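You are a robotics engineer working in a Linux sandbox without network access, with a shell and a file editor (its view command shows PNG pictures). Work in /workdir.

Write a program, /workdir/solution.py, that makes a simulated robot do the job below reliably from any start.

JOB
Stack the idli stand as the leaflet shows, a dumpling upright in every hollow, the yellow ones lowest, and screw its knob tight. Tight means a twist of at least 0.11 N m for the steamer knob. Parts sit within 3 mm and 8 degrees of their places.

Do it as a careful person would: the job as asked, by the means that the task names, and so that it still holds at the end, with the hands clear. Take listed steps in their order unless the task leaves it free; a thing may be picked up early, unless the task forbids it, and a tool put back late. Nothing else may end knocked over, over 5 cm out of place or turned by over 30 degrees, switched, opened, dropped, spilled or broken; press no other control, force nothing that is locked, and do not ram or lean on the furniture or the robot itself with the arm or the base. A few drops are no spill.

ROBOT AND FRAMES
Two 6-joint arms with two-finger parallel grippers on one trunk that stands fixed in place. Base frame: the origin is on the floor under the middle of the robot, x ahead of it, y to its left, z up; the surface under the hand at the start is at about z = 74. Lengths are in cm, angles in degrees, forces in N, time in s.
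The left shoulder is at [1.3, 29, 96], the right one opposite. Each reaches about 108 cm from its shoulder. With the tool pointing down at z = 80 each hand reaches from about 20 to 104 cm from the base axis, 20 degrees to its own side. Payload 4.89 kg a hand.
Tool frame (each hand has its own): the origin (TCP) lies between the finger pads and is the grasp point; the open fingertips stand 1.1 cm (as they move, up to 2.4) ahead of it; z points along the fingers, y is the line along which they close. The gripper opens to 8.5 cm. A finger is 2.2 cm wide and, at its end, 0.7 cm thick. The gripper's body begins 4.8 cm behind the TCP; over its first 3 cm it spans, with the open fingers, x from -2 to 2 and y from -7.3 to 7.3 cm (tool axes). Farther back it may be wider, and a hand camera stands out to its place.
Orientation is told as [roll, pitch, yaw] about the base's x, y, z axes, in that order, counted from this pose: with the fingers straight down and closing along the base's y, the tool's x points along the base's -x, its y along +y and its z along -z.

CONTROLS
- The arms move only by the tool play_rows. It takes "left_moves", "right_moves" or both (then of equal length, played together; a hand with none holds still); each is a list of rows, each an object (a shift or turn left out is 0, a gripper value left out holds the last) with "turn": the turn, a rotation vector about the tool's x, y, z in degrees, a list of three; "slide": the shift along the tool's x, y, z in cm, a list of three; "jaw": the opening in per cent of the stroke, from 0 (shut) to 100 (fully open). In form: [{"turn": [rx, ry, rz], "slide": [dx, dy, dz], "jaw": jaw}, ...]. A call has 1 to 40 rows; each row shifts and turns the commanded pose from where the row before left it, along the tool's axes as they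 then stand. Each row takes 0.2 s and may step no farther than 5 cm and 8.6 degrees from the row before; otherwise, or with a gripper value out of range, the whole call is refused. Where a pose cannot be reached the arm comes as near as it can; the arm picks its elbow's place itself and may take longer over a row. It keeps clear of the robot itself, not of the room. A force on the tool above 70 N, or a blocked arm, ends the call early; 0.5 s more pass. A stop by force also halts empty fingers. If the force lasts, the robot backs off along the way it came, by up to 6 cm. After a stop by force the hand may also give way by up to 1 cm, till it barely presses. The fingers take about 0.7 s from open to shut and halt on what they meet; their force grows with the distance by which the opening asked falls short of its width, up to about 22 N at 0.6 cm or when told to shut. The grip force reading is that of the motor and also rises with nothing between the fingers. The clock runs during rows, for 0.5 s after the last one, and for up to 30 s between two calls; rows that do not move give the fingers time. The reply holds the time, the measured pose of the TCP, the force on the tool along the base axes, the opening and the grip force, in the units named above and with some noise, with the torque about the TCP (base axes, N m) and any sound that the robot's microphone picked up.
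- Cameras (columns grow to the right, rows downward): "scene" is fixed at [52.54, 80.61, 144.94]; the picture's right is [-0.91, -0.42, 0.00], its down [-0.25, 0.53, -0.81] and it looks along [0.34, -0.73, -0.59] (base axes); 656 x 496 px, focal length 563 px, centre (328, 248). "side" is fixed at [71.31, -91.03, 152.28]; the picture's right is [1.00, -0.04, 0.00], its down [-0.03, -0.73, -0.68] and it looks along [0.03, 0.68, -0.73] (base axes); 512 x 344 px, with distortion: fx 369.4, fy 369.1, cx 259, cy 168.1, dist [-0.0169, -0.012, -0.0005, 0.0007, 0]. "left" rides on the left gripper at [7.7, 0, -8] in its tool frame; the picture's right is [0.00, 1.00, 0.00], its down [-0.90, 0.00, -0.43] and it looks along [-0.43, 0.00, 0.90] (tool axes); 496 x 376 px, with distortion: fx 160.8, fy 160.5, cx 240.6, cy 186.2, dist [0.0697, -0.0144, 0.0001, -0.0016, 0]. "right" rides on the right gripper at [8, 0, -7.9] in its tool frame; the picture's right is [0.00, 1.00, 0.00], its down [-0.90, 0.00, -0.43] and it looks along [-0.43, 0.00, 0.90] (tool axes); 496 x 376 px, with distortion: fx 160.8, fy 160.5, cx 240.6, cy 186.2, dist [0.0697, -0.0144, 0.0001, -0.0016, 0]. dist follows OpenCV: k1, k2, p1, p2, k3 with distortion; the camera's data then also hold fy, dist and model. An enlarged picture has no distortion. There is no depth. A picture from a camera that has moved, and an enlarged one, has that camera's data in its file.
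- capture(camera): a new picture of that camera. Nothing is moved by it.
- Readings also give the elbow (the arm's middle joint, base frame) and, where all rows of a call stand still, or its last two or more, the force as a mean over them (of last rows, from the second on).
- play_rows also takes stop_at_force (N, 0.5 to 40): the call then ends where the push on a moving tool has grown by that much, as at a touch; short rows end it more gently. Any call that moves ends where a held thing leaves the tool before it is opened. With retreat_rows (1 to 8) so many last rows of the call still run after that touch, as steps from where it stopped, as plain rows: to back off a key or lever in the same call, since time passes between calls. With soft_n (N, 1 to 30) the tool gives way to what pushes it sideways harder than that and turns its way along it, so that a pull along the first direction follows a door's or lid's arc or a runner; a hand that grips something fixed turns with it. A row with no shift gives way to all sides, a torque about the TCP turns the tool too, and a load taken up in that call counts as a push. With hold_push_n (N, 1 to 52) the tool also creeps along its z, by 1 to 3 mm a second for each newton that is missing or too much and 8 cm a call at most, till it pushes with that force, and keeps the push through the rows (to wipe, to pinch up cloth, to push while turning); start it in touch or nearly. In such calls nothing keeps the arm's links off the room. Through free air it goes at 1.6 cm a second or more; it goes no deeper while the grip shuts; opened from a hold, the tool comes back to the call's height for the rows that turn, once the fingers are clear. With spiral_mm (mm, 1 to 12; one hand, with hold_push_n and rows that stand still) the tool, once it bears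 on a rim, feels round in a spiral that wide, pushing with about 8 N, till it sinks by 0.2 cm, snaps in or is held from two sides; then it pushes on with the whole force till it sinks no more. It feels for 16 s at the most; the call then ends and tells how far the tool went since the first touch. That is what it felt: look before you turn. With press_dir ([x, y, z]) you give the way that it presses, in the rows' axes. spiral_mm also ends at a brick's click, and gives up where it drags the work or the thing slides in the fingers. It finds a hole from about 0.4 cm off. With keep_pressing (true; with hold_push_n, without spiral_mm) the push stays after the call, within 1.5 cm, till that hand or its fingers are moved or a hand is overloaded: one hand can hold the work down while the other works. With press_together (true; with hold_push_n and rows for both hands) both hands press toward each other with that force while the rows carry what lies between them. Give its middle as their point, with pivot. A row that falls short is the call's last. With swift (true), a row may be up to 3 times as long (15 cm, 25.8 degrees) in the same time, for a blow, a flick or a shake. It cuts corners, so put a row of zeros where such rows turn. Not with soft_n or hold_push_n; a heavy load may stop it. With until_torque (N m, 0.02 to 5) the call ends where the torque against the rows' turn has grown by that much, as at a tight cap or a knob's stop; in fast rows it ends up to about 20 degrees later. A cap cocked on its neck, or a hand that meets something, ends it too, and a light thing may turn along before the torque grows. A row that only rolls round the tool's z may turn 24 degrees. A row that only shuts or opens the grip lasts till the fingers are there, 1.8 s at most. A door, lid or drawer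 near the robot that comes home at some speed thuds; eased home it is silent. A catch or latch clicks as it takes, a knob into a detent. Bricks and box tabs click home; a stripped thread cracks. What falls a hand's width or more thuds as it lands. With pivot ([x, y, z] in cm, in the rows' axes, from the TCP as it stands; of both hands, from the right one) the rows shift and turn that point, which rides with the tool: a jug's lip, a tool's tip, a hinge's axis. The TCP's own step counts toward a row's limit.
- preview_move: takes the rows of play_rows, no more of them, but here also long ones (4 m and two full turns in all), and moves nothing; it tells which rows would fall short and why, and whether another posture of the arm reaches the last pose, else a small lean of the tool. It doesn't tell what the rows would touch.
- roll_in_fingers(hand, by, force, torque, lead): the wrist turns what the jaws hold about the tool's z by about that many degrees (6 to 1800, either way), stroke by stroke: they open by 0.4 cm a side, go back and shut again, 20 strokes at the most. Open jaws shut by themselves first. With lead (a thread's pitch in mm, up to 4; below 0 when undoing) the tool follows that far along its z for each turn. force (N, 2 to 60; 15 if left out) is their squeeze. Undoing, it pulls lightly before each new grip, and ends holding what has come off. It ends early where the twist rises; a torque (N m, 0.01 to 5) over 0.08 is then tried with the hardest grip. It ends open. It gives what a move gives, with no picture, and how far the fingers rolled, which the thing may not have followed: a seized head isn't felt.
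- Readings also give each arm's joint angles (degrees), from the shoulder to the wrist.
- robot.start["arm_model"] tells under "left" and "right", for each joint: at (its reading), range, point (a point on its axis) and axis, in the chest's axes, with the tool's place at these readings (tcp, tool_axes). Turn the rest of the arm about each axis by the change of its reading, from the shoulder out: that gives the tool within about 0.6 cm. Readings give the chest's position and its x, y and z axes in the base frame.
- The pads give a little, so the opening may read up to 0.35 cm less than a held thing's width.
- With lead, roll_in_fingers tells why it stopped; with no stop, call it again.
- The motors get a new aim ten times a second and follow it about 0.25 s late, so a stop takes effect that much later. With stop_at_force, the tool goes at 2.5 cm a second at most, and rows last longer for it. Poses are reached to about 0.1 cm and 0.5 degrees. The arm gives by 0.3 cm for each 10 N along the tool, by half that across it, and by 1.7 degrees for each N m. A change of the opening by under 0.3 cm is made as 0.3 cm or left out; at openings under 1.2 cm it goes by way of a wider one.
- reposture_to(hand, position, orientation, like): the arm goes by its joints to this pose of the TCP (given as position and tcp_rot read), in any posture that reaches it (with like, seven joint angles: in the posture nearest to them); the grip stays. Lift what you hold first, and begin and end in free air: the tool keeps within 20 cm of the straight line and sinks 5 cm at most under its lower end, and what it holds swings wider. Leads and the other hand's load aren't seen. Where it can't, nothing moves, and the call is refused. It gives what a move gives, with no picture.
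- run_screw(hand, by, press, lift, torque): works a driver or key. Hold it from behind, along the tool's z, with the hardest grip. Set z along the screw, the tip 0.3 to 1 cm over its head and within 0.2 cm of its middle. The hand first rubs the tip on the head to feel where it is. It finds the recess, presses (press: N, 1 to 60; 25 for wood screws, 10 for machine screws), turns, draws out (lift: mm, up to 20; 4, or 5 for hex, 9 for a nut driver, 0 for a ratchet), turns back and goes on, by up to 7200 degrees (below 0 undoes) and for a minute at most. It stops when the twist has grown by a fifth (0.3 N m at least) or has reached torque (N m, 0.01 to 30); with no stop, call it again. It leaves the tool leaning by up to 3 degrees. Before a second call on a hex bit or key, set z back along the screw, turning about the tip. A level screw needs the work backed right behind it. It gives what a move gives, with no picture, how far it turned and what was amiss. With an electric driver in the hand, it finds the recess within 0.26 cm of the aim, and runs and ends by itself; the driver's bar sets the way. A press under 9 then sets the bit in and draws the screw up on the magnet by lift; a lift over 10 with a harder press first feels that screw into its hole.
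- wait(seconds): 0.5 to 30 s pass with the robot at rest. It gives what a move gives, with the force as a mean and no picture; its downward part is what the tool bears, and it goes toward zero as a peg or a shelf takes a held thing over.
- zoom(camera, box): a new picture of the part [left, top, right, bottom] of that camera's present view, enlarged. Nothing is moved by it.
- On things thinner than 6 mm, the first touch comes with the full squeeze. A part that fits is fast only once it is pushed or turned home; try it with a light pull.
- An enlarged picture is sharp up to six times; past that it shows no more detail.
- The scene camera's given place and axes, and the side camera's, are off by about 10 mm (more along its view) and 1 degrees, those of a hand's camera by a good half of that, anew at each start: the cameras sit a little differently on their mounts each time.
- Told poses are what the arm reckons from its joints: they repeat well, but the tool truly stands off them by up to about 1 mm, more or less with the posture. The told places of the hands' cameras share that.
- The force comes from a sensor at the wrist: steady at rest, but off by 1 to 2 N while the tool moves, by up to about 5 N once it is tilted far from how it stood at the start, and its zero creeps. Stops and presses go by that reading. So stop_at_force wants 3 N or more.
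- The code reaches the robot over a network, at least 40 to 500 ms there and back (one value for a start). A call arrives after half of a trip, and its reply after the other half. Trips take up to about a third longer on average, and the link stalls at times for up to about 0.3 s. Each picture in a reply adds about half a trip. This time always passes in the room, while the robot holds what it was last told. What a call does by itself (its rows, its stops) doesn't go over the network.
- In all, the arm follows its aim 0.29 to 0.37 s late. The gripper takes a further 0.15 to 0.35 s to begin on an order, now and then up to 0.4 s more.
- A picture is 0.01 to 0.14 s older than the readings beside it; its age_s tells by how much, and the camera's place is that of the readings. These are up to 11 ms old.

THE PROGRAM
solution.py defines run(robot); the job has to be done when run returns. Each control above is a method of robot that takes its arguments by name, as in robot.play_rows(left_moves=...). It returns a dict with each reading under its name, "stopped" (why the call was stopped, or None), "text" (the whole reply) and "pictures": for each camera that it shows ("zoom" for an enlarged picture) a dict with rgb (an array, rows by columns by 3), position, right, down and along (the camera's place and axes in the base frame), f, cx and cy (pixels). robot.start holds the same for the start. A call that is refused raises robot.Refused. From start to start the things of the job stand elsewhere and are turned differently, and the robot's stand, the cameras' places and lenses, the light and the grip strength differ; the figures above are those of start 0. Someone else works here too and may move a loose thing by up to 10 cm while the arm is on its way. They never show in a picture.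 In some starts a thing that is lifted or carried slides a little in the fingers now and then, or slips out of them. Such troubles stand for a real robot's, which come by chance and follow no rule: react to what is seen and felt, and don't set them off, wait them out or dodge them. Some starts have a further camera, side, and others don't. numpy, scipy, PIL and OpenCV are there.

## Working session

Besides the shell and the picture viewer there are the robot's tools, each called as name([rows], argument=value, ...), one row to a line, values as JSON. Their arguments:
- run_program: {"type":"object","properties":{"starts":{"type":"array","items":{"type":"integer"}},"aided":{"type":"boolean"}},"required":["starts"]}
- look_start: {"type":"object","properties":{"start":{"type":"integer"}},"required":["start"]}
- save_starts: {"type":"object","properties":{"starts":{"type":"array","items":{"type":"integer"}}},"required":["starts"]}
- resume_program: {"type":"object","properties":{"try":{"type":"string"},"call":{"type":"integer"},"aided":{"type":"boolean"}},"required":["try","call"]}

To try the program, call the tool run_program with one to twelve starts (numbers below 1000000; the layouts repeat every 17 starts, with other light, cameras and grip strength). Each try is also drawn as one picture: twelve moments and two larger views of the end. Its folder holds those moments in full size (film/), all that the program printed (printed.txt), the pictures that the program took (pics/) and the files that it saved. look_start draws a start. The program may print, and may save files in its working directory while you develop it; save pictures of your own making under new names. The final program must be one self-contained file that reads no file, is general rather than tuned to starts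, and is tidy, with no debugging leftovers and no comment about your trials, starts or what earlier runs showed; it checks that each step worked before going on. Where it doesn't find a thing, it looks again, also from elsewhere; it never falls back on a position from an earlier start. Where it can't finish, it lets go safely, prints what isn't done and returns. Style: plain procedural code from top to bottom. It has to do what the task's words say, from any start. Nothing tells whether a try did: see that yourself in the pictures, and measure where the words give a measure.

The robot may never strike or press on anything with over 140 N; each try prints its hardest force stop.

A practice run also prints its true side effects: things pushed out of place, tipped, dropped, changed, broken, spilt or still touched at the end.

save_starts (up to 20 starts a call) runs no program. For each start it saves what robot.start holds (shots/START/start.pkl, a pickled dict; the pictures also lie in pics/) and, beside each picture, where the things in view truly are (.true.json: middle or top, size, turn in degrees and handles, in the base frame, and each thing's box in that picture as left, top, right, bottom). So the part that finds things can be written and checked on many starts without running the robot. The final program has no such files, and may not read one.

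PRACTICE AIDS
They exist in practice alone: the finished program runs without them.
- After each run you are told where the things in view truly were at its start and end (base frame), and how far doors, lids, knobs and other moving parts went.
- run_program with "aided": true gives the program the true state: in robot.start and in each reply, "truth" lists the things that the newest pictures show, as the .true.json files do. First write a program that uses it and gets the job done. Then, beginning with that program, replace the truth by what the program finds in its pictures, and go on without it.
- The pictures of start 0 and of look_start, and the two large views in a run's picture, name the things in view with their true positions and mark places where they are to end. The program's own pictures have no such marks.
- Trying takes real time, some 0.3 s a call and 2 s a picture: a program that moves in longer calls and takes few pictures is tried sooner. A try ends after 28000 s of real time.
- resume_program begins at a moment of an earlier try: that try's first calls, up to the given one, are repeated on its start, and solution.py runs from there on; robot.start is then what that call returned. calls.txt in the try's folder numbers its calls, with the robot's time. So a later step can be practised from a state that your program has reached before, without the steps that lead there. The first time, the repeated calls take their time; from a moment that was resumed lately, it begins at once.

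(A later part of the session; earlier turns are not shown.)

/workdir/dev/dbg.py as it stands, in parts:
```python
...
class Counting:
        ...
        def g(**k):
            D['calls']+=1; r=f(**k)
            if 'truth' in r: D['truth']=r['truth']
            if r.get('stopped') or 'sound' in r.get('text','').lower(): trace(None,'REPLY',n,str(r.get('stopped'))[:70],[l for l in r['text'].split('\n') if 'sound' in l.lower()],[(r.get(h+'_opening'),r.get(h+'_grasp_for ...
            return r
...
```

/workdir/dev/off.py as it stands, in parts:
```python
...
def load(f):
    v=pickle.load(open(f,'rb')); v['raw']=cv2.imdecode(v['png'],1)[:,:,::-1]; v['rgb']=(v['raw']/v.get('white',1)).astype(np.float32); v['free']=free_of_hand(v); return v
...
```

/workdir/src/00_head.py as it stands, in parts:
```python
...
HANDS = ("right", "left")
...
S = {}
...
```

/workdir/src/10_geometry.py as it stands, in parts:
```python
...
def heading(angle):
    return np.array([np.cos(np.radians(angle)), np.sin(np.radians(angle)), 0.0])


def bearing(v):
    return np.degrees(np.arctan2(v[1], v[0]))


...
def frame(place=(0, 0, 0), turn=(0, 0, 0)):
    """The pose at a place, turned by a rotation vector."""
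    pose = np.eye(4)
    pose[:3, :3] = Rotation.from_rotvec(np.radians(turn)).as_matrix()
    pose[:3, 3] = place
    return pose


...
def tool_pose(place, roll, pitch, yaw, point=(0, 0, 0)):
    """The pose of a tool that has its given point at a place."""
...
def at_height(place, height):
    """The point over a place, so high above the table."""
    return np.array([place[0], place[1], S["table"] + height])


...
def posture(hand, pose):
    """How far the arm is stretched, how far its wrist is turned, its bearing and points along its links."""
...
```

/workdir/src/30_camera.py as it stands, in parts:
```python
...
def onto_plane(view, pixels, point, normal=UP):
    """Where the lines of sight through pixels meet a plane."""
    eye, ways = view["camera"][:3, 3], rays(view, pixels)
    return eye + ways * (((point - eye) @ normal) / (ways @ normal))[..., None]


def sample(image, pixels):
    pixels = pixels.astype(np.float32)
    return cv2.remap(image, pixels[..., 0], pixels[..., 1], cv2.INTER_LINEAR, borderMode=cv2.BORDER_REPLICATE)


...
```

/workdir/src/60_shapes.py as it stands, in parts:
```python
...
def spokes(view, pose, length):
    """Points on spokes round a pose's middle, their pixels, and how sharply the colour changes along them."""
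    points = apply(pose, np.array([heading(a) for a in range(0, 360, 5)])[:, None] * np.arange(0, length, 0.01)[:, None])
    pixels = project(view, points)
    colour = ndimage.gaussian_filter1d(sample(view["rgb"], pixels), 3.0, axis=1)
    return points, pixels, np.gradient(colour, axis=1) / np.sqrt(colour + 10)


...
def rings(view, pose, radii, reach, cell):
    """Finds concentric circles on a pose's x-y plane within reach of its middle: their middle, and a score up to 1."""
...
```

```bash
cd /workdir; cat > /tmp/a.py <<'E'
exec(open('/workdir/dev/off.py').read())
R='runs/010_start31/'
L=lambda n: load(glob.glob(R+'v%03d*'%n)[0])
for n,c in ((3,(84.8,8.3,78.4)),(5,(77,-13.1,76))):
    v=L(n); c=np.array(c)
    if n==3: c=onto_plane(v,np.array([248,187.]),c)
    p,s=rings(v,frame(c),[0.35,0.97],1,0.02)
    pts,px,ch=spokes(v,frame(p),1.2); g=sample(v['rgb'][...,1],px).mean(0); print(n,s,v['camera'][2,3]); print([(round(i*0.01,2),int(g[i])) for i in list(range(30,42,1))+list(range(88,106,1))])
import json
for st in range(17):
    fs=glob.glob('shots/%d/pics/*.true.json'%st)+glob.glob('shots/%d/*.true.json'%st); T={}
    for f in fs:
        J=json.load(open(f)); J=J if isinstance(J,list) else J.get('things',J)
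        for t in J: T[(t['name'],tuple(t['centre']))]=t
    F=[t for t in T.values() if 'foot' in t['name']]; P=[t for t in T.values() if 'plate' in t['name']]
    if not F: print(st,'nofoot'); continue
    F=np.array(F[0]['centre']); out=[]
    for h in HANDS:
        def best(c,z,lean): return min(posture(h,tool_pose(at_height(c,z)+9*heading(w),-s*lean,0,w-90*s,(0,0,2)))[0] for w in bearing(S['shoulder'][h]-c)+np.arange(-20,21,10) for s in (1,-1))
        out.append('%s stand %.0f/%.0f plates %s'%(h,best(F,18,4),best(F,18,25),[round(best(np.array(p['centre']),5,25)) for p in P]))
    print(st,F[:2],out)
E
python3 /tmp/a.py
```

```text
3 0.925531268119812 98.06839643024496
[(0.3, 16), (0.31, 14), (0.32, 17), (0.33, 32), (0.34, 62), (0.35, 99), (0.36, 134), (0.37, 156), (0.38, 162), (0.39, 161), (0.4, 159), (0.41, 158), (0.88, 155), (0.89, 154), (0.9, 154), (0.91, 154), (0.92, 154), (0.93, 155), (0.94, 159), (0.95, 162), (0.96, 166), (0.97, 166), (0.98, 158), (0.99, 137), (1.0, 105), (1.01, 74), (1.02, 52), (1.03, 44), (1.04, 43), (1.05, 43)]
5 0.9292957186698914 91.71298417211567
[(0.3, 24), (0.31, 23), (0.32, 22), (0.33, 24), (0.34, 45), (0.35, 84), (0.36, 122), (0.37, 141), (0.38, 140), (0.39, 138), (0.4, 137), (0.41, 138), (0.88, 141), (0.89, 141), (0.9, 141), (0.91, 141), (0.92, 140), (0.93, 141), (0.94, 145), (0.95, 151), (0.96, 155), (0.97, 158), (0.98, 153), (0.99, 125), (1.0, 86), (1.01, 54), (1.02, 43), (1.03, 42), (1.04, 42), (1.05, 43)]
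0 [86.6 -7.2] ['right stand 69/60 plates [51, 74, 72]', 'left stand 74/64 plates [42, 52, 61]']
1 [88.2 -2.8] ['right stand 72/62 plates [54, 73, 75]', 'left stand 74/64 plates [41, 46, 60]']
2 [83.4  7.8] ['right stand 71/62 plates [60, 76, 93]', 'left stand 66/56 plates [40, 45, 75]']
3 [91.9 -3.8] ['right stand 75/66 plates [48, 68, 72]', 'left stand 78/68 plates [43, 44, 61]']
4 [75.6 -2.1] ['right stand 61/51 plates [54, 77, 75]', 'left stand 62/52 plates [41, 50, 60]']
5 [ 73.9 -13.6] ['right stand 56/46 plates [52, 70, 82]', 'left stand 66/56 plates [44, 45, 66]']
6 [ 96.7 -11.8] ['right stand 78/68 plates [49, 65, 70]', 'left stand 85/75 plates [43, 45, 62]']
7 [73.5 -3.5] ['right stand 58/48 plates [53, 73, 75]', 'left stand 61/51 plates [40, 47, 60]']
8 [81.9 -1.8] ['right stand 67/57 plates [54, 78, 75]', 'left stand 68/58 plates [41, 51, 60]']
9 [ 72.4 -12.2] ['right stand 55/45 plates [51, 72, 72]', 'left stand 64/54 plates [42, 47, 61]']
10 [76.6 -7. ] ['right stand 60/50 plates [51, 71, 74]', 'left stand 65/55 plates [42, 46, 61]']
11 [ 94.5 -24.6] ['right stand 75/65 plates [52, 66, 91]', 'left stand 88/79 plates [45, 40, 75]']
12 [85.1 -7.8] ['right stand 68/58 plates [51, 72, 74]', 'left stand 73/63 plates [42, 47, 62]']
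13 [84.4  4.5] ['right stand 71/61 plates [58, 76, 92]', 'left stand 68/58 plates [41, 45, 76]']
14 [82. -3.] ['right stand 66/56 plates [52, 72, 76]', 'left stand 68/58 plates [40, 45, 61]']
15 [83.2 -9.3] ['right stand 66/56 plates [51, 73, 71]', 'left stand 72/62 plates [42, 48, 62]']
16 [83.7  1.5] ['right stand 69/59 plates [61, 81, 83]', 'left stand 68/58 plates [45, 51, 66]']
```

```bash
cd /workdir && ls && ls src dev runs && cat dev/build.sh && wc -l src/*.py && cat src/00_head.py src/10_geometry.py
```

```text
dev
pics
runs
shots
solution.py
src
start0
tools
dev:
ba.py
base.py
build.sh
cal.pkl
dbg.py
e1.py
e2.py
e3.py
e4.py
e5.py
mk.sh
mkcal.py
off.py
r1.py
r2.py
s1.py
s2.py
show.py

runs:
002_start14
003_start14
004_start14
005_start14
006_start14
007_start10
007_start4
007_start6
007_start7
008_start16
009_start17
009_start18
009_start19
009_start20
009_start21
009_start22
009_start23
009_start24
009_start27
009_start28
009_start29
009_start30
010_start31
011_start31
012_start31

src:
00_head.py
10_geometry.py
20_motion.py
30_camera.py
40_plates.py
50_survey.py
60_shapes.py
70_handling.py
#!/bin/bash
cd /workdir; cat src/*.py > solution.py
if [ -n "$1" ]; then cat dev/dbg.py >> solution.py; for f in "$@"; do cat dev/$f.py >> solution.py; done; fi
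python3 -c "import ast;ast.parse(open('solution.py').read())"
   48 src/00_head.py
  201 src/10_geometry.py
  102 src/20_motion.py
  115 src/30_camera.py
  174 src/40_plates.py
  208 src/50_survey.py
  107 src/60_shapes.py
  351 src/70_handling.py
 1306 total
"""Stacks the idli stand: spacers, plates and dumplings in the leaflet's order, then the knob.

Lengths are in cm and angles in degrees. A pose is a 4 x 4 matrix in the base frame.
"""
import itertools

import cv2
import numpy as np
from scipy import ndimage
from scipy.optimize import least_squares
from scipy.spatial.transform import Rotation

HANDS = ("right", "left")
UP = np.array([0.0, 0.0, 1.0])

# The arms.
UPPER_ARM, FOREARM, WRIST_SIDE, WRIST_LINK, TOOL_LENGTH = 42.5, 39.2, 13.4, 10.0, 24.2
FULL_REACH = 81.2
WRIST_TURN = 168.0
STROKE = 8.5
FINGERS_DOWN = np.diag([-1.0, 1.0, -1.0, 1.0])

# The parts.
FOOT_RADIUS, BOSS_HEIGHT, ROD_RADIUS, TIP_RADIUS, ROD_HEIGHT = 6.6, 1.2, 0.3, 0.18, 15.85
SPACER_RADIUS, BORE_RADIUS = 1.0, 0.37
SPACER_HEIGHT = {"short": 2.0, "long": 4.4}
PLATE_RADIUS, DECK_HEIGHT, DECK_THICKNESS, RIM_HEIGHT = 9.15, 1.5, 0.3, 0.9
HOLLOW_OFFSET, HOLLOW_RADIUS, HOLLOW_DEPTH = 5.2, 3.1, 1.2
STEAM_HOLES = np.array([[r * np.cos(np.radians(a + b)), r * np.sin(np.radians(a + b)), 0.0]
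                        for a in (0, 90, 180, 270) for r, b in ((2.4, 0), (6.6, 0), (7.7, 6), (7.7, -6))])
BOARD_HEIGHT, LEAFLET_HEIGHT, LEAFLET_SLOPE = 1.0, 32.0, 0.25
PROFILES = {"round": [[(0, 0), (1.04, 0), (1.55, 0.39), (1.8, 1.09), (1.75, 1.79), (1.4, 2.5), (0.79, 2.91), (0, 3.03)]],
            "pointed": [[(0, 0), (1.1, 0), (1.54, 0.42), (1.74, 1.14), (1.59, 1.95), (0.27, 3.52), (0, 3.69)]]}
WAIST = {"round": 1.35, "pointed": 1.3}

# With the tool leaning this far, its camera looks straight down on what the fingers hold.
LEAN = 40.0
SPACER_GRIP = {"short": (0, 0, 1.7), "long": (0, 0, 1.4)}
SPACER_GRIP_HEIGHT = {"short": 1.45, "long": 3.3}
RIM_LEAN, RIM_GRIP_HEIGHT = 25.0, 0.3
TRAVEL_HEIGHT = 23.0
CELL = 0.25

S = {}


class Failed(Exception):
    """A step did not work."""


# ---------------------------------------------------------------- geometry

def unit(v):
    return v / np.linalg.norm(v, axis=-1, keepdims=True)


def wrap(angle, period=360.0):
    return (angle + period / 2) % period - period / 2


def heading(angle):
    return np.array([np.cos(np.radians(angle)), np.sin(np.radians(angle)), 0.0])


def bearing(v):
    return np.degrees(np.arctan2(v[1], v[0]))


def span(a, b):
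    """The level distance between two points."""
    return np.hypot(a[0] - b[0], a[1] - b[1])


def frame(place=(0, 0, 0), turn=(0, 0, 0)):
    """The pose at a place, turned by a rotation vector."""
    pose = np.eye(4)
    pose[:3, :3] = Rotation.from_rotvec(np.radians(turn)).as_matrix()
    pose[:3, 3] = place
    return pose


def turn_of(pose):
    return np.degrees(Rotation.from_matrix(pose[:3, :3]).as_rotvec())


def apply(pose, points):
    return np.asarray(points, float) @ pose[:3, :3].T + pose[:3, 3]


def shifted(pose, shift):
    moved = pose.copy()
    moved[:3, 3] += shift
    return moved


def tool_pose(place, roll, pitch, yaw, point=(0, 0, 0)):
    """The pose of a tool that has its given point at a place."""
    pose = np.eye(4)
    pose[:3, :3] = Rotation.from_euler("xyz", [roll, pitch, yaw], degrees=True).as_matrix()
    pose = pose @ FINGERS_DOWN
    pose[:3, 3] = np.asarray(place, float) - pose[:3, :3] @ np.asarray(point, float)
    return pose


def at_height(place, height):
    """The point over a place, so high above the table."""
    return np.array([place[0], place[1], S["table"] + height])


# ---------------------------------------------------------------- reach and clearance

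def posture(hand, pose):
    """How far the arm is stretched, how far its wrist is turned, its bearing and points along its links."""
    side = 1.0 if hand == "right" else -1.0
    shoulder = S["shoulder"][hand]
    wrist = pose[:3, 3] - TOOL_LENGTH * pose[:3, 2]
    way = bearing(wrist - shoulder) - side * np.degrees(np.arcsin(min(1.0, WRIST_SIDE / span(wrist, shoulder))))
    ahead, across = heading(way), heading(way + 90)
    link = unit(np.cross(pose[:3, 2], across))
    bend = wrist - WRIST_LINK * link
    end = bend - side * WRIST_SIDE * across
    stretch = np.linalg.norm(end - shoulder)
    twist = np.degrees(np.arctan2(np.cross(link, pose[:3, 0]) @ pose[:3, 2], -link @ pose[:3, 0]))
    rise = np.arctan2(end[2] - shoulder[2], (end - shoulder) @ ahead) + np.arccos(np.clip(
        (UPPER_ARM ** 2 + stretch ** 2 - FOREARM ** 2) / (2 * UPPER_ARM * stretch), -1, 1))
    elbow = shoulder + UPPER_ARM * (np.cos(rise) * ahead + np.sin(rise) * UP)
    links = np.vstack([np.linspace(pose[:3, 3] - 17 * pose[:3, 2], wrist, 3), np.linspace(wrist, bend, 3),
                       np.linspace(bend, end, 4), np.linspace(end, elbow, 10)])
    return stretch, twist, way, links


def reachable(hand, pose):
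    stretch, twist, _, _ = posture(hand, pose)
    return 25 < stretch < FULL_REACH and abs(twist) < WRIST_TURN


def angles_of(hand, pose):
    """Roll, pitch and yaw of a pose, the yaw counted the way that the wrist has to turn."""
    angles = Rotation.from_matrix((pose @ FINGERS_DOWN)[:3, :3]).as_euler("xyz", degrees=True)
    _, twist, way, _ = posture(hand, pose)
    angles[2] = way + twist + wrap(angles[2] - way - twist)
    return angles


def fingertip(opening):
    """How far the fingertips stand ahead of the TCP."""
    return np.sqrt(5.715 ** 2 - (opening / 2 - 0.55) ** 2) - 3.295


def hand_boxes(opening):
    """Boxes round the fingers, the body and the camera, as ranges along the tool's axes."""
    tip, pad = fingertip(opening), opening / 2
    finger = [((-1.1, 1.1), (pad, pad + 0.7), (tip - 3.8, tip)),
              ((-0.9, 0.9), (pad, pad + 1.3), (tip - 4.6, tip - 0.7)),
              ((-1.8, 1.8), (pad - 0.3, pad + 3.0), (-5.0, tip - 4.0))]
    other = [(x, (-y[1], -y[0]), z) for x, y, z in finger]
    width = 6.5 + 0.1 * opening
    return finger + other + [((-2.0, 2.0), (-width, width), (-10.0, -4.8)), ((-4.0, 4.0), (-4.3, 4.3), (-17.0, -10.0)),
                             ((-5.8, -3.2), (-1.7, 1.7), (-12.9, -8.4)), ((3.8, 10.3), (-1.7, 1.7), (-13.0, -8.5))]


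def hand_points(opening):
    key = ("hand", round(opening, 1))
    if key not in S:
        points = []
        for box in hand_boxes(opening):
            grid = np.stack(np.meshgrid(*[np.linspace(a, b, int((b - a) / 1.1) + 2) for a, b in box]), -1).reshape(-1, 3)
            points.append(grid[((grid == grid.min(0)) | (grid == grid.max(0))).any(1)])
        S[key] = np.vstack(points)
    return S[key]


def outline_of(thing):
    """Upright cylinders round a thing, as (x, y, radius, height)."""
    x, y = thing["at"][:2]
    if thing["kind"] == "plate":
        return [(x, y, PLATE_RADIUS, DECK_HEIGHT + RIM_HEIGHT)]
    if thing["kind"] != "foot":
        return [(x, y, 1.9 if thing["kind"] in PROFILES else 1.5, 5.4)]
    return [(x, y, FOOT_RADIUS, BOSS_HEIGHT), (x, y, SPACER_RADIUS, S["stack"]), (x, y, ROD_RADIUS, ROD_HEIGHT)]


def obstacles(skip):
    """Upright cylinders (x, y, radius, z of the top) round the things on the table and on the stand.

    Skip is a thing, or "rod" for work along the rod, or "hollow" for work in the top plate's hollows.
    """
    cylinders = [(0.0, 0.0, 0.0, 0.0)] + [part for thing in S["things"] if thing is not skip
                                          for part in outline_of(thing)[:1 if skip == "rod" else None]]
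    if S["tiers"]:
        deck = S["tiers"][-1]["deck"]
        cylinders.append((*S["foot"]["at"][:2], PLATE_RADIUS, deck + (-2.5 if skip == "hollow" else RIM_HEIGHT)))
        for index in S["tiers"][-1]["filled"]:
            cylinders += [(*hollow(index)[:2], 1.8, deck + 1.2), (*hollow(index)[:2], 1.0, deck + 2.4)]
    return np.array(cylinders) + [0, 0, 0, S["table"]]


def hollow(index):
    """The middle of the bottom of a hollow of the top plate."""
    tier = S["tiers"][-1]
    return at_height(S["foot"]["at"], tier["deck"] - HOLLOW_DEPTH) + HOLLOW_OFFSET * heading(tier["yaw"] + 45 + 90 * index)


def outside(out, over):
    """The distance from a body, given the distances from its side and its top."""
    return np.where((out > 0) & (over > 0), np.hypot(out, over), np.maximum(out, over))


def leaflet_gap(points):
    if "leaflet" not in S:
        return np.full(len(points), np.inf)
    front, right, left = S["leaflet"]
    height = points[:, 2] - S["table"]
    beside = np.maximum(right - points[:, 1], points[:, 1] - left)
    return outside(outside(front + LEAFLET_SLOPE * height - points[:, 0], beside), height - LEAFLET_HEIGHT)


def board_gap(points):
    if "board" not in S:
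        return np.full(len(points), np.inf)
    pose, half = S["board"]
    local = apply(np.linalg.inv(pose), points)
    return outside((np.abs(local[:, :2]) - half).max(1), local[:, 2])


def gaps(points, skip=None):
    """The distance of each point from the nearest thing."""
    cylinders = obstacles(skip)
    out = np.hypot(points[:, None, 0] - cylinders[:, 0], points[:, None, 1] - cylinders[:, 1]) - cylinders[:, 2]
    return np.minimum(outside(out, points[:, None, 2] - cylinders[:, 3]).min(1), leaflet_gap(points))


def clearance(hand, pose, opening, skip=None):
    """How near the hand and the arm come to the things on the table. The fingertips may come near the table."""
    local, links = hand_points(opening), posture(hand, pose)[3]
    points = apply(pose, local)
    ground = np.minimum(points[:, 2] - S["table"], board_gap(points)) + np.where(local[:, 2] > -1.5, 0.6, -0.2)
    return min(gaps(points, skip).min(), ground.min(), gaps(links, skip).min() - 6.5, links[:, 2].min() - S["table"] - 7.5)


def apart(hand, pose, other_pose):
    """How near an arm comes to the other one."""
    mine, other = (np.vstack([posture(h, p)[3], apply(p, [(0, 0, -2), (0, 0, -9), (5, 0, -10)])])
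                   for h, p in ((hand, pose), (other_hand(hand), other_pose)))
    return np.linalg.norm(mine[:, None] - other, axis=2).min() - 13.0


def other_hand(hand):
    return HANDS[1 - HANDS.index(hand)]
```

```bash
cd /workdir && cat src/20_motion.py src/30_camera.py
```

```text
# ---------------------------------------------------------------- motion

def reading(hand, name):
    return np.array(S["reply"][hand + "_" + name], float)


def pose_of(hand):
    return tool_pose(reading(hand, "position"), *reading(hand, "tcp_rot"))


def opening_of(hand):
    return float(reading(hand, "opening"))


def note(hand, reply):
    """Keeps a reply, and the commanded pose in step with where the hand is. True if the call was stopped."""
    S["reply"] = reply
    off = np.linalg.inv(S["aim"][hand]) @ pose_of(hand)
    if reply["stopped"] or np.linalg.norm(off[:3, 3]) > 0.6 or np.linalg.norm(turn_of(off)) > 1.5:
        S["aim"][hand] = pose_of(hand)
    return bool(reply["stopped"])


def follow(hand, poses, step=4.5, opening=None, **options):
    """Moves the tool through poses, in rows of at most the given step. True if it was stopped on the way."""
    rows, last = [], S["aim"][hand]
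    for pose in poses:
        change = np.linalg.inv(last) @ pose
        turn = turn_of(change)
        count = int(max(np.linalg.norm(change[:3, 3]) / step, np.linalg.norm(turn) / 8.3)) + 1
        for i in range(count):
            slide = frame(turn=-turn * i / count)[:3, :3] @ change[:3, 3] / count
            rows.append({"slide": slide.tolist(), "turn": (turn / count).tolist()})
        last = pose
    if opening is not None:
        rows[0]["jaw"] = 100 * opening / STROKE
    if not options:
        rows.append({})
    for first in range(0, len(rows), 40):
        for row in rows[first:first + 40]:
            S["aim"][hand] = S["aim"][hand] @ frame(row.get("slide", (0, 0, 0)), row.get("turn", (0, 0, 0)))
        if note(hand, S["robot"].play_rows(**{hand + "_moves": rows[first:first + 40]}, **options)):
            return True
    return False


def move(hand, poses, step=4.5, opening=None):
    """A move through free air."""
    if follow(hand, poses, step, opening):
        raise Failed("the %s hand was %s" % (hand, S["reply"]["stopped"]))


def set_jaw(hand, opening):
    note(hand, S["robot"].play_rows(**{hand + "_moves": [{"jaw": 100 * opening / STROKE}, {}]}))


def raised(pose):
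    """A pose brought up to where the hand passes over everything."""
    return shifted(pose, UP * max(0.0, S["table"] + TRAVEL_HEIGHT - pose[2, 3]))


def drawn_in(hand, pose):
    """A pose drawn toward the shoulder till it is in reach and clear of the leaflet."""
    for _ in range(80):
        stretch, _, _, links = posture(hand, pose)
        points = apply(pose, np.vstack([hand_points(STROKE), S["load"][hand]]))
        gap = min(leaflet_gap(links).min() - 7.0, leaflet_gap(points).min() - 1.0)
        if stretch < FULL_REACH and gap > 0:
            break
        pose = shifted(pose, 0.5 * heading(bearing(S["shoulder"][hand] - pose[:3, 3])))
    return pose


def glide(hand, start, goal, step=4.0):
    """Poses from one pose to another that turn the wrist the way it can go and stay in reach."""
    first, last = angles_of(hand, start), angles_of(hand, goal)
    count = int(max(np.linalg.norm(goal[:3, 3] - start[:3, 3]) / step, np.linalg.norm(last - first) / (1.9 * step))) + 1
    return [drawn_in(hand, tool_pose(start[:3, 3] + (goal[:3, 3] - start[:3, 3]) * i / count,
                                     *(first + (last - first) * i / count))) for i in range(1, count)] + [goal]


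def route(hand, goal, step=4.0):
    """Poses that lead up, across and down to a goal."""
    start = S["aim"][hand]
    stops = [start, drawn_in(hand, raised(start)), drawn_in(hand, raised(goal)), goal]
    return [pose for a, b in zip(stops, stops[1:]) if not np.allclose(a, b) for pose in glide(hand, a, b, step)] or [goal]


def park(hand):
    """Takes a hand out of the other's way."""
    place = at_height(S["shoulder"][hand] + [42, 12 if hand == "left" else -12, 0], TRAVEL_HEIGHT + 5)
    if span(place, S["aim"][hand][:3, 3]) > 1:
        move(hand, route(hand, tool_pose(place, 0, 0, np.clip(angles_of(hand, S["aim"][hand])[2], -120, 120))))


def travel(hand, goal, step=4.0, opening=None, beside=False):
    """Goes to a pose over the things. The other hand makes room, unless this one is to work beside it."""
    if not beside:
        park(other_hand(hand))
    move(hand, route(hand, goal, step), step + 0.5, opening)


# ---------------------------------------------------------------- cameras

def told_camera(picture):
    pose = np.eye(4)
    pose[:3, :3] = np.column_stack([picture["right"], picture["down"], picture["along"]])
    pose[:3, 3] = picture["position"]
    return pose


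def mount_of(hand):
    """The pose of a hand's camera in the tool frame."""
    return S["mount"][hand] @ S["mount_error"][hand]


def project(view, points):
    local = apply(np.linalg.inv(view["camera"]), points)
    return view["f"] * local[..., :2] / np.maximum(local[..., 2:], 0.1) + view["centre"]


def rays(view, pixels):
    flat = (np.asarray(pixels, float) - view["centre"]) / view["f"]
    return unit(np.concatenate([flat, np.ones_like(flat[..., :1])], -1) @ view["camera"][:3, :3].T)


def onto_plane(view, pixels, point, normal=UP):
    """Where the lines of sight through pixels meet a plane."""
    eye, ways = view["camera"][:3, 3], rays(view, pixels)
    return eye + ways * (((point - eye) @ normal) / (ways @ normal))[..., None]


def sample(image, pixels):
    pixels = pixels.astype(np.float32)
    return cv2.remap(image, pixels[..., 0], pixels[..., 1], cv2.INTER_LINEAR, borderMode=cv2.BORDER_REPLICATE)


def look(hand, point, radius):
    """An enlarged picture of what lies within a radius of a point."""
    lens = S["robot"].start["pictures"][hand]
    height, width = lens["rgb"].shape[:2]
    local = apply(np.linalg.inv(pose_of(hand) @ mount_of(hand)), point)
    ball = local + radius * unit(np.array([d for d in itertools.product((-1.0, 0.0, 1.0), repeat=3) if any(d)]))
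    flat = ball[:, :2] / np.maximum(ball[:, 2:], 0.1)
    pixels = flat * lens["f"] + [lens["cx"], lens["cy"]]
    size = np.array([width, height])
    half = size / 2 * np.clip((np.ptp(pixels, axis=0) / size).max(), 1 / 6, 0.9)
    middle = np.clip((pixels.min(0) + pixels.max(0)) / 2, half, size - half)
    box = [int(round(v)) for v in np.concatenate([middle - half, middle + half])]
    picture = S["robot"].zoom(camera=hand, box=box)["pictures"]["zoom"]
    told = told_camera(picture)
    return corrected({"hand": hand, "raw": picture["rgb"], "told": told, "tool": told @ np.linalg.inv(S["mount"][hand]),
                      "f": np.array([picture["f"], picture.get("fy", picture["f"])]),
                      "centre": np.array([picture["cx"], picture["cy"]]), "opening": opening_of(hand)})


def corrected(view):
    """A view with what is known by now of its camera's mount and colour cast."""
    view = dict(view, camera=view["told"] @ S["mount_error"][view["hand"]],
                rgb=(view["raw"] / S["white"][view["hand"]]).astype(np.float32))
    return dict(view, free=free_of_hand(view))


def free_of_hand(view):
    """A mask of the pixels that the hand's own fingers leave free."""
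    free = np.ones(view["rgb"].shape[:2], np.uint8)
    for box in hand_boxes(view["opening"])[:7]:
        corners = apply(view["tool"], list(itertools.product(*box)))
        cv2.fillConvexPoly(free, cv2.convexHull(np.clip(project(view, corners), -9000, 9000).astype(np.int32)), 0)
    return free


def in_sight(hand, pose, point, radius):
    """Whether the camera of a hand at a pose shows all round a point, clear of the fingers."""
    x, y, z = apply(np.linalg.inv(pose @ mount_of(hand)), point)
    return z > 0 and abs(x) + 1.6 * radius < 1.25 * z and -1.0 * z < y - 1.4 * radius and y + radius < 0.33 * z


def viewpoint(hand, point, eye, radius, pitches=(LEAN, 20, 0), yaws=None, other_poses=()):
    """A pose that puts a hand's camera at or near the eye's place and shows a point, or None."""
    _, pitch_now, yaw_now = angles_of(hand, S["aim"][hand])
    choices = []
    for pitch in pitches:
        for yaw in yaw_now + np.arange(-180, 180, 20) if yaws is None else yaws:
            wanted = tool_pose(eye, 0, pitch, yaw, mount_of(hand)[:3, 3])
            pose = drawn_in(hand, wanted)
            if reachable(hand, pose) and in_sight(hand, pose, point, radius):
                room = min([12.0] + [apart(hand, pose, other) for other in other_poses])
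                cost = abs(angles_of(hand, pose)[2] - yaw_now) + abs(pitch - pitch_now) - 30 * room
                choices += [(cost + 30 * span(pose[:3, 3], wanted[:3, 3]), pose)] if room > 1 else []
    for _, pose in sorted(choices, key=lambda choice: choice[0]):
        if all(clearance(hand, step, STROKE) > 1.5 for step in (pose, drawn_in(hand, raised(pose)))):
            return pose
    return None


def go_and_see(hand, point, eye, radius, **options):
    """Takes a picture of a point from the eye's place or near it. None if the hand cannot get there."""
    pose = viewpoint(hand, point, eye, radius, **options)
    if pose is None:
        return None
    travel(hand, pose, opening=STROKE, beside="other_poses" in options)
    return look(hand, point, radius)


def set_up(robot):
    start = robot.start
    S.clear()
    S.update(robot=robot, reply=start, table=74.0, things=[], tiers=[], stack=BOSS_HEIGHT,
             shoulder={}, aim={}, mount={}, mount_error={}, white={}, load={})
    for hand in HANDS:
        S["shoulder"][hand] = np.add(start["chest position"], start["arm_model"][hand]["point"][0])
        S["aim"][hand] = pose_of(hand)
        S["mount"][hand] = np.linalg.inv(pose_of(hand)) @ told_camera(start["pictures"][hand])
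        S["mount_error"][hand], S["white"][hand], S["load"][hand] = np.eye(4), np.ones(3), np.zeros((0, 3))
```

```bash
cd /workdir && cat src/40_plates.py
```

```text
# ---------------------------------------------------------------- plates, and the cameras' true mounts

def disc(radius):
    return cv2.getStructuringElement(cv2.MORPH_ELLIPSE, (2 * int(radius) + 1,) * 2)


def flatten(view, pose, radius, cell):
    """The picture as it lies on a pose's x-y plane, where it is valid, and the cells' places in that plane."""
    ticks = np.arange(-radius, radius + cell / 2, cell)
    grid = np.stack(np.meshgrid(ticks, ticks, [0.0]), -1)[:, :, 0]
    pixels = project(view, apply(pose, grid))
    return sample(view["rgb"], pixels), usable(view, pixels), grid


def usable(view, pixels):
    inside = ((pixels > 1) & (pixels < np.array(view["free"].shape[::-1]) - 2)).all(-1)
    return inside & (sample(view["free"], pixels) > 0)


def dark_spots(view, pose, radius):
    """Small dark spots on a bright plane, as places in that plane."""
    rgb, valid, grid = flatten(view, pose, radius, 0.05)
    light = cv2.GaussianBlur(rgb[..., 1], (0, 0), 1.0)
    around = cv2.morphologyEx(light, cv2.MORPH_CLOSE, disc(7))
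    depth = (around - light) / (around + 10)
    count, labels, stats, _ = cv2.connectedComponentsWithStats(((depth > 0.25) & valid).astype(np.uint8))
    sizes = stats[:, 2:4]
    good = [i for i in range(1, count) if 3 <= sizes[i].min() and sizes[i].max() <= min(12, 1.7 * sizes[i].min())]
    middles = np.array(ndimage.center_of_mass(depth - 0.2, labels, good)).reshape(-1, 2)
    return grid[0, 0] + 0.05 * np.column_stack([middles[:, ::-1], np.zeros(len(middles))])


def match_holes(view, guess, reach, turns=range(0, 90, 2)):
    """Pairs a plate's steam holes with dark spots: the plate's pose in the guessed plane, the holes, their pixels."""
    spots = dark_spots(view, guess, PLATE_RADIUS + reach)
    best, pose = 0.0, np.eye(4)
    for turn in turns:
        shifts = (spots[:, None] - apply(frame(turn=turn * UP), STEAM_HOLES)).reshape(-1, 3)
        shifts = shifts[np.linalg.norm(shifts, axis=1) < reach]
        votes = np.exp(-((shifts[:, None] - shifts) ** 2).sum(-1) / 0.3 ** 2).sum(1)
        if len(votes) and votes.max() > best:
            best, pose = votes.max(), frame(shifts[votes.argmax()], turn * UP)
    if best < 3:
        return None
    apart = np.linalg.norm(apply(pose, STEAM_HOLES)[:, None] - spots, axis=2)
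    found = apart.min(1) < 0.5
    if found.sum() < 7:
        return None
    return guess @ pose, STEAM_HOLES[found], project(view, apply(guess, spots[apart.argmin(1)][found]))


def misses(view, points, pixels):
    """By how many cm points miss the lines of sight through their pixels."""
    depth = apply(np.linalg.inv(view["camera"]), points)[:, 2:]
    return ((project(view, points) - pixels) * depth / view["f"]).ravel()


def plate_pose(view, guess, reach, level=True, turns=range(0, 90, 2)):
    """The pose of a plate's deck from its steam holes, or None."""
    for _ in range(2):
        match = match_holes(view, guess, reach, turns)
        if match is None:
            return None
        pose, holes, pixels = match
        stiff = np.array([0, 0, 0.01, 1, 1, 0]) if level else np.full(6, 0.001)
        fit = least_squares(lambda q: np.append(misses(view, apply(pose @ frame(q[:3], q[3:]), holes), pixels), stiff * q),
                            np.zeros(6), loss="cauchy", f_scale=0.04)
        guess, reach, turns = pose @ frame(fit.x[:3], fit.x[3:]), 0.5, [0]
    return guess if (np.abs(fit.fun[:-6]).reshape(-1, 2).max(1) < 0.08).sum() >= 7 else None


def pair_views(views, error, place):
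    """Each picture of one plate with the holes that it shows, and that plate's rough pose."""
    pairs, plate = [], None
    for view in views:
        match = match_holes(dict(view, camera=view["told"] @ error), frame(place), 3.0)
        if match is not None:
            plate = match[0] if plate is None else plate
            quarter = 90 * round(bearing((np.linalg.inv(plate) @ match[0])[:3, 0]) / 90)
            pairs.append((view, apply(frame(turn=quarter * UP), match[1]), match[2]))
    return pairs, plate


def fit_mount(views, place):
    """The error of a camera's mount, and the pose of a plate, from several pictures of that plate. Or None."""
    error = max((frame(along * UP) for along in (0.0, -1.5, 1.5)),
                key=lambda tried: sum(len(holes) for _, holes, _ in pair_views(views, tried, place)[0]))
    for _ in range(2):
        pairs, plate = pair_views(views, error, place)
        if len(pairs) < 4:
            return None

        def errors(q):
            return np.concatenate([0.01 * q[:6]] + [
                misses(dict(view, camera=view["told"] @ frame(q[:3], q[3:6])),
                       apply(plate @ frame(q[6:9], q[9] * UP), holes), pixels) for view, holes, pixels in pairs])

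        fit = least_squares(errors, np.zeros(10), loss="soft_l1", f_scale=0.04)
        error, plate = frame(fit.x[:3], fit.x[3:6]), plate @ frame(fit.x[6:9], fit.x[9] * UP)
        place = plate[:3, 3]
    return (error, plate) if np.percentile(np.abs(fit.fun), 90) < 0.12 else None


def white_of(colours):
    """The colour cast of the pale ones among some pixels."""
    colours = np.reshape(colours, (-1, 3)).astype(float)
    low, high = colours.min(1), colours.max(1)
    pale = colours[(low > 80) & (high < 245) & (high < 1.4 * low)]
    return np.median(pale / pale[:, 1:2], axis=0) if len(pale) > 100 else np.ones(3)


def calibrate(hand, place):
    """Finds how a hand's camera truly sits, and its colour cast, from pictures of a plate all round. True if it did."""
    way = bearing(place - S["shoulder"][hand]) + (9 if hand == "left" else -9)
    views = []
    for turn, pitch in ((140, 45), (70, 10), (0, -15), (0, 10), (-70, 10), (-140, 45)):
        along = (tool_pose(place, 0, pitch + 8, way + turn) @ mount_of(hand))[:3, 2]
        eye = place - along * max(34, (TRAVEL_HEIGHT + 11) / -along[2])
        views.append(go_and_see(hand, place, eye, PLATE_RADIUS + 1.5, pitches=[pitch], yaws=[way + turn]))
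    views = [view for view in views if view is not None]
    found = fit_mount(views, place)
    if found is None:
        return False
    S["mount_error"][hand], plate = found
    S["white"][hand] *= white_of([flatten(corrected(view), plate, 5.5, 0.25)[0] for view in views])
    S.setdefault("decks", []).append(plate[2, 3])
    return True


def deck_edges():
    """Points on the edges of a plate's hollows and steam holes, and the ways across those edges."""
    circles = [(HOLLOW_OFFSET * heading(a), HOLLOW_RADIUS, 6) for a in range(45, 360, 90)] + [(h, 0.18, 60) for h in STEAM_HOLES]
    ways = [(middle, radius, heading(a)) for middle, radius, step in circles for a in range(0, 360, step)]
    return np.array([middle + radius * way for middle, radius, way in ways]), np.array([way for _, _, way in ways])


def edge_strength(view, slopes, pose, points, ways):
    """How clearly a picture has an edge across each way at points of a pose, from -1 to 1; and the pixels."""
    pixels = project(view, apply(pose, points))
    along = unit(project(view, apply(pose, points + 0.02 * np.cross(UP, ways))) - pixels)
    slope = sample(slopes, pixels.reshape(len(pixels), -1, 2)).reshape(pixels.shape)
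    across, beside = along[..., 0] * slope[..., 1] - along[..., 1] * slope[..., 0], (along * slope).sum(-1)
    valid = usable(view, pixels.reshape(len(pixels), -1, 2)).reshape(pixels.shape[:-1])
    return valid * (across ** 2 - beside ** 2) / (across ** 2 + beside ** 2 + 0.12 ** 2), pixels, along


def track_plate(view, guesses, stiff=0.0):
    """The pose of a plate's deck from the edges on it, starting at the best of some guesses, and a score up to 1."""
    points, ways = deck_edges()
    light = np.sqrt(view["rgb"][..., 1] + 5)
    coarse, fine = (np.dstack(np.gradient(cv2.GaussianBlur(light, (0, 0), blur))[::-1]) for blur in (2.0, 0.9))
    scores = [edge_strength(view, 2 * coarse, guess, points[:240], ways[:240])[0].mean() for guess in guesses]
    results = []
    for index in np.argsort(scores)[::-1][:3]:
        pose = guesses[index]
        for reach, count in ((0.45, 240), (0.25, 240), (0.12, None), (0.06, None)):
            offsets = np.linspace(-reach, reach, 25)[:, None]
            strength, pixels, along = edge_strength(view, fine, pose, points[:count, None] + offsets * ways[:count, None], ways[:count, None])
            best = (np.arange(len(pixels)), (strength - 0.1 * (offsets.T / reach) ** 2).argmax(1))
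            good = strength[best] > 0.25
            if good.sum() < 30:
                break
            pixels, along, chosen = pixels[best][good], along[best][good], points[:count][good]

            def errors(q):
                missed = misses(view, apply(pose @ frame(q[:3], q[3:]), chosen), pixels).reshape(-1, 2)
                return np.concatenate([missed[:, 0] * along[:, 1] - missed[:, 1] * along[:, 0], 0.01 * q, stiff * q[3:5]])

            q = least_squares(errors, np.zeros(6), loss="cauchy", f_scale=reach / 4, max_nfev=15).x
            pose = pose @ frame(q[:3], q[3:])
        results.append((pose, float(edge_strength(view, fine, pose, points[:240], ways[:240])[0].mean())))
    return max(results, key=lambda result: result[1])
```

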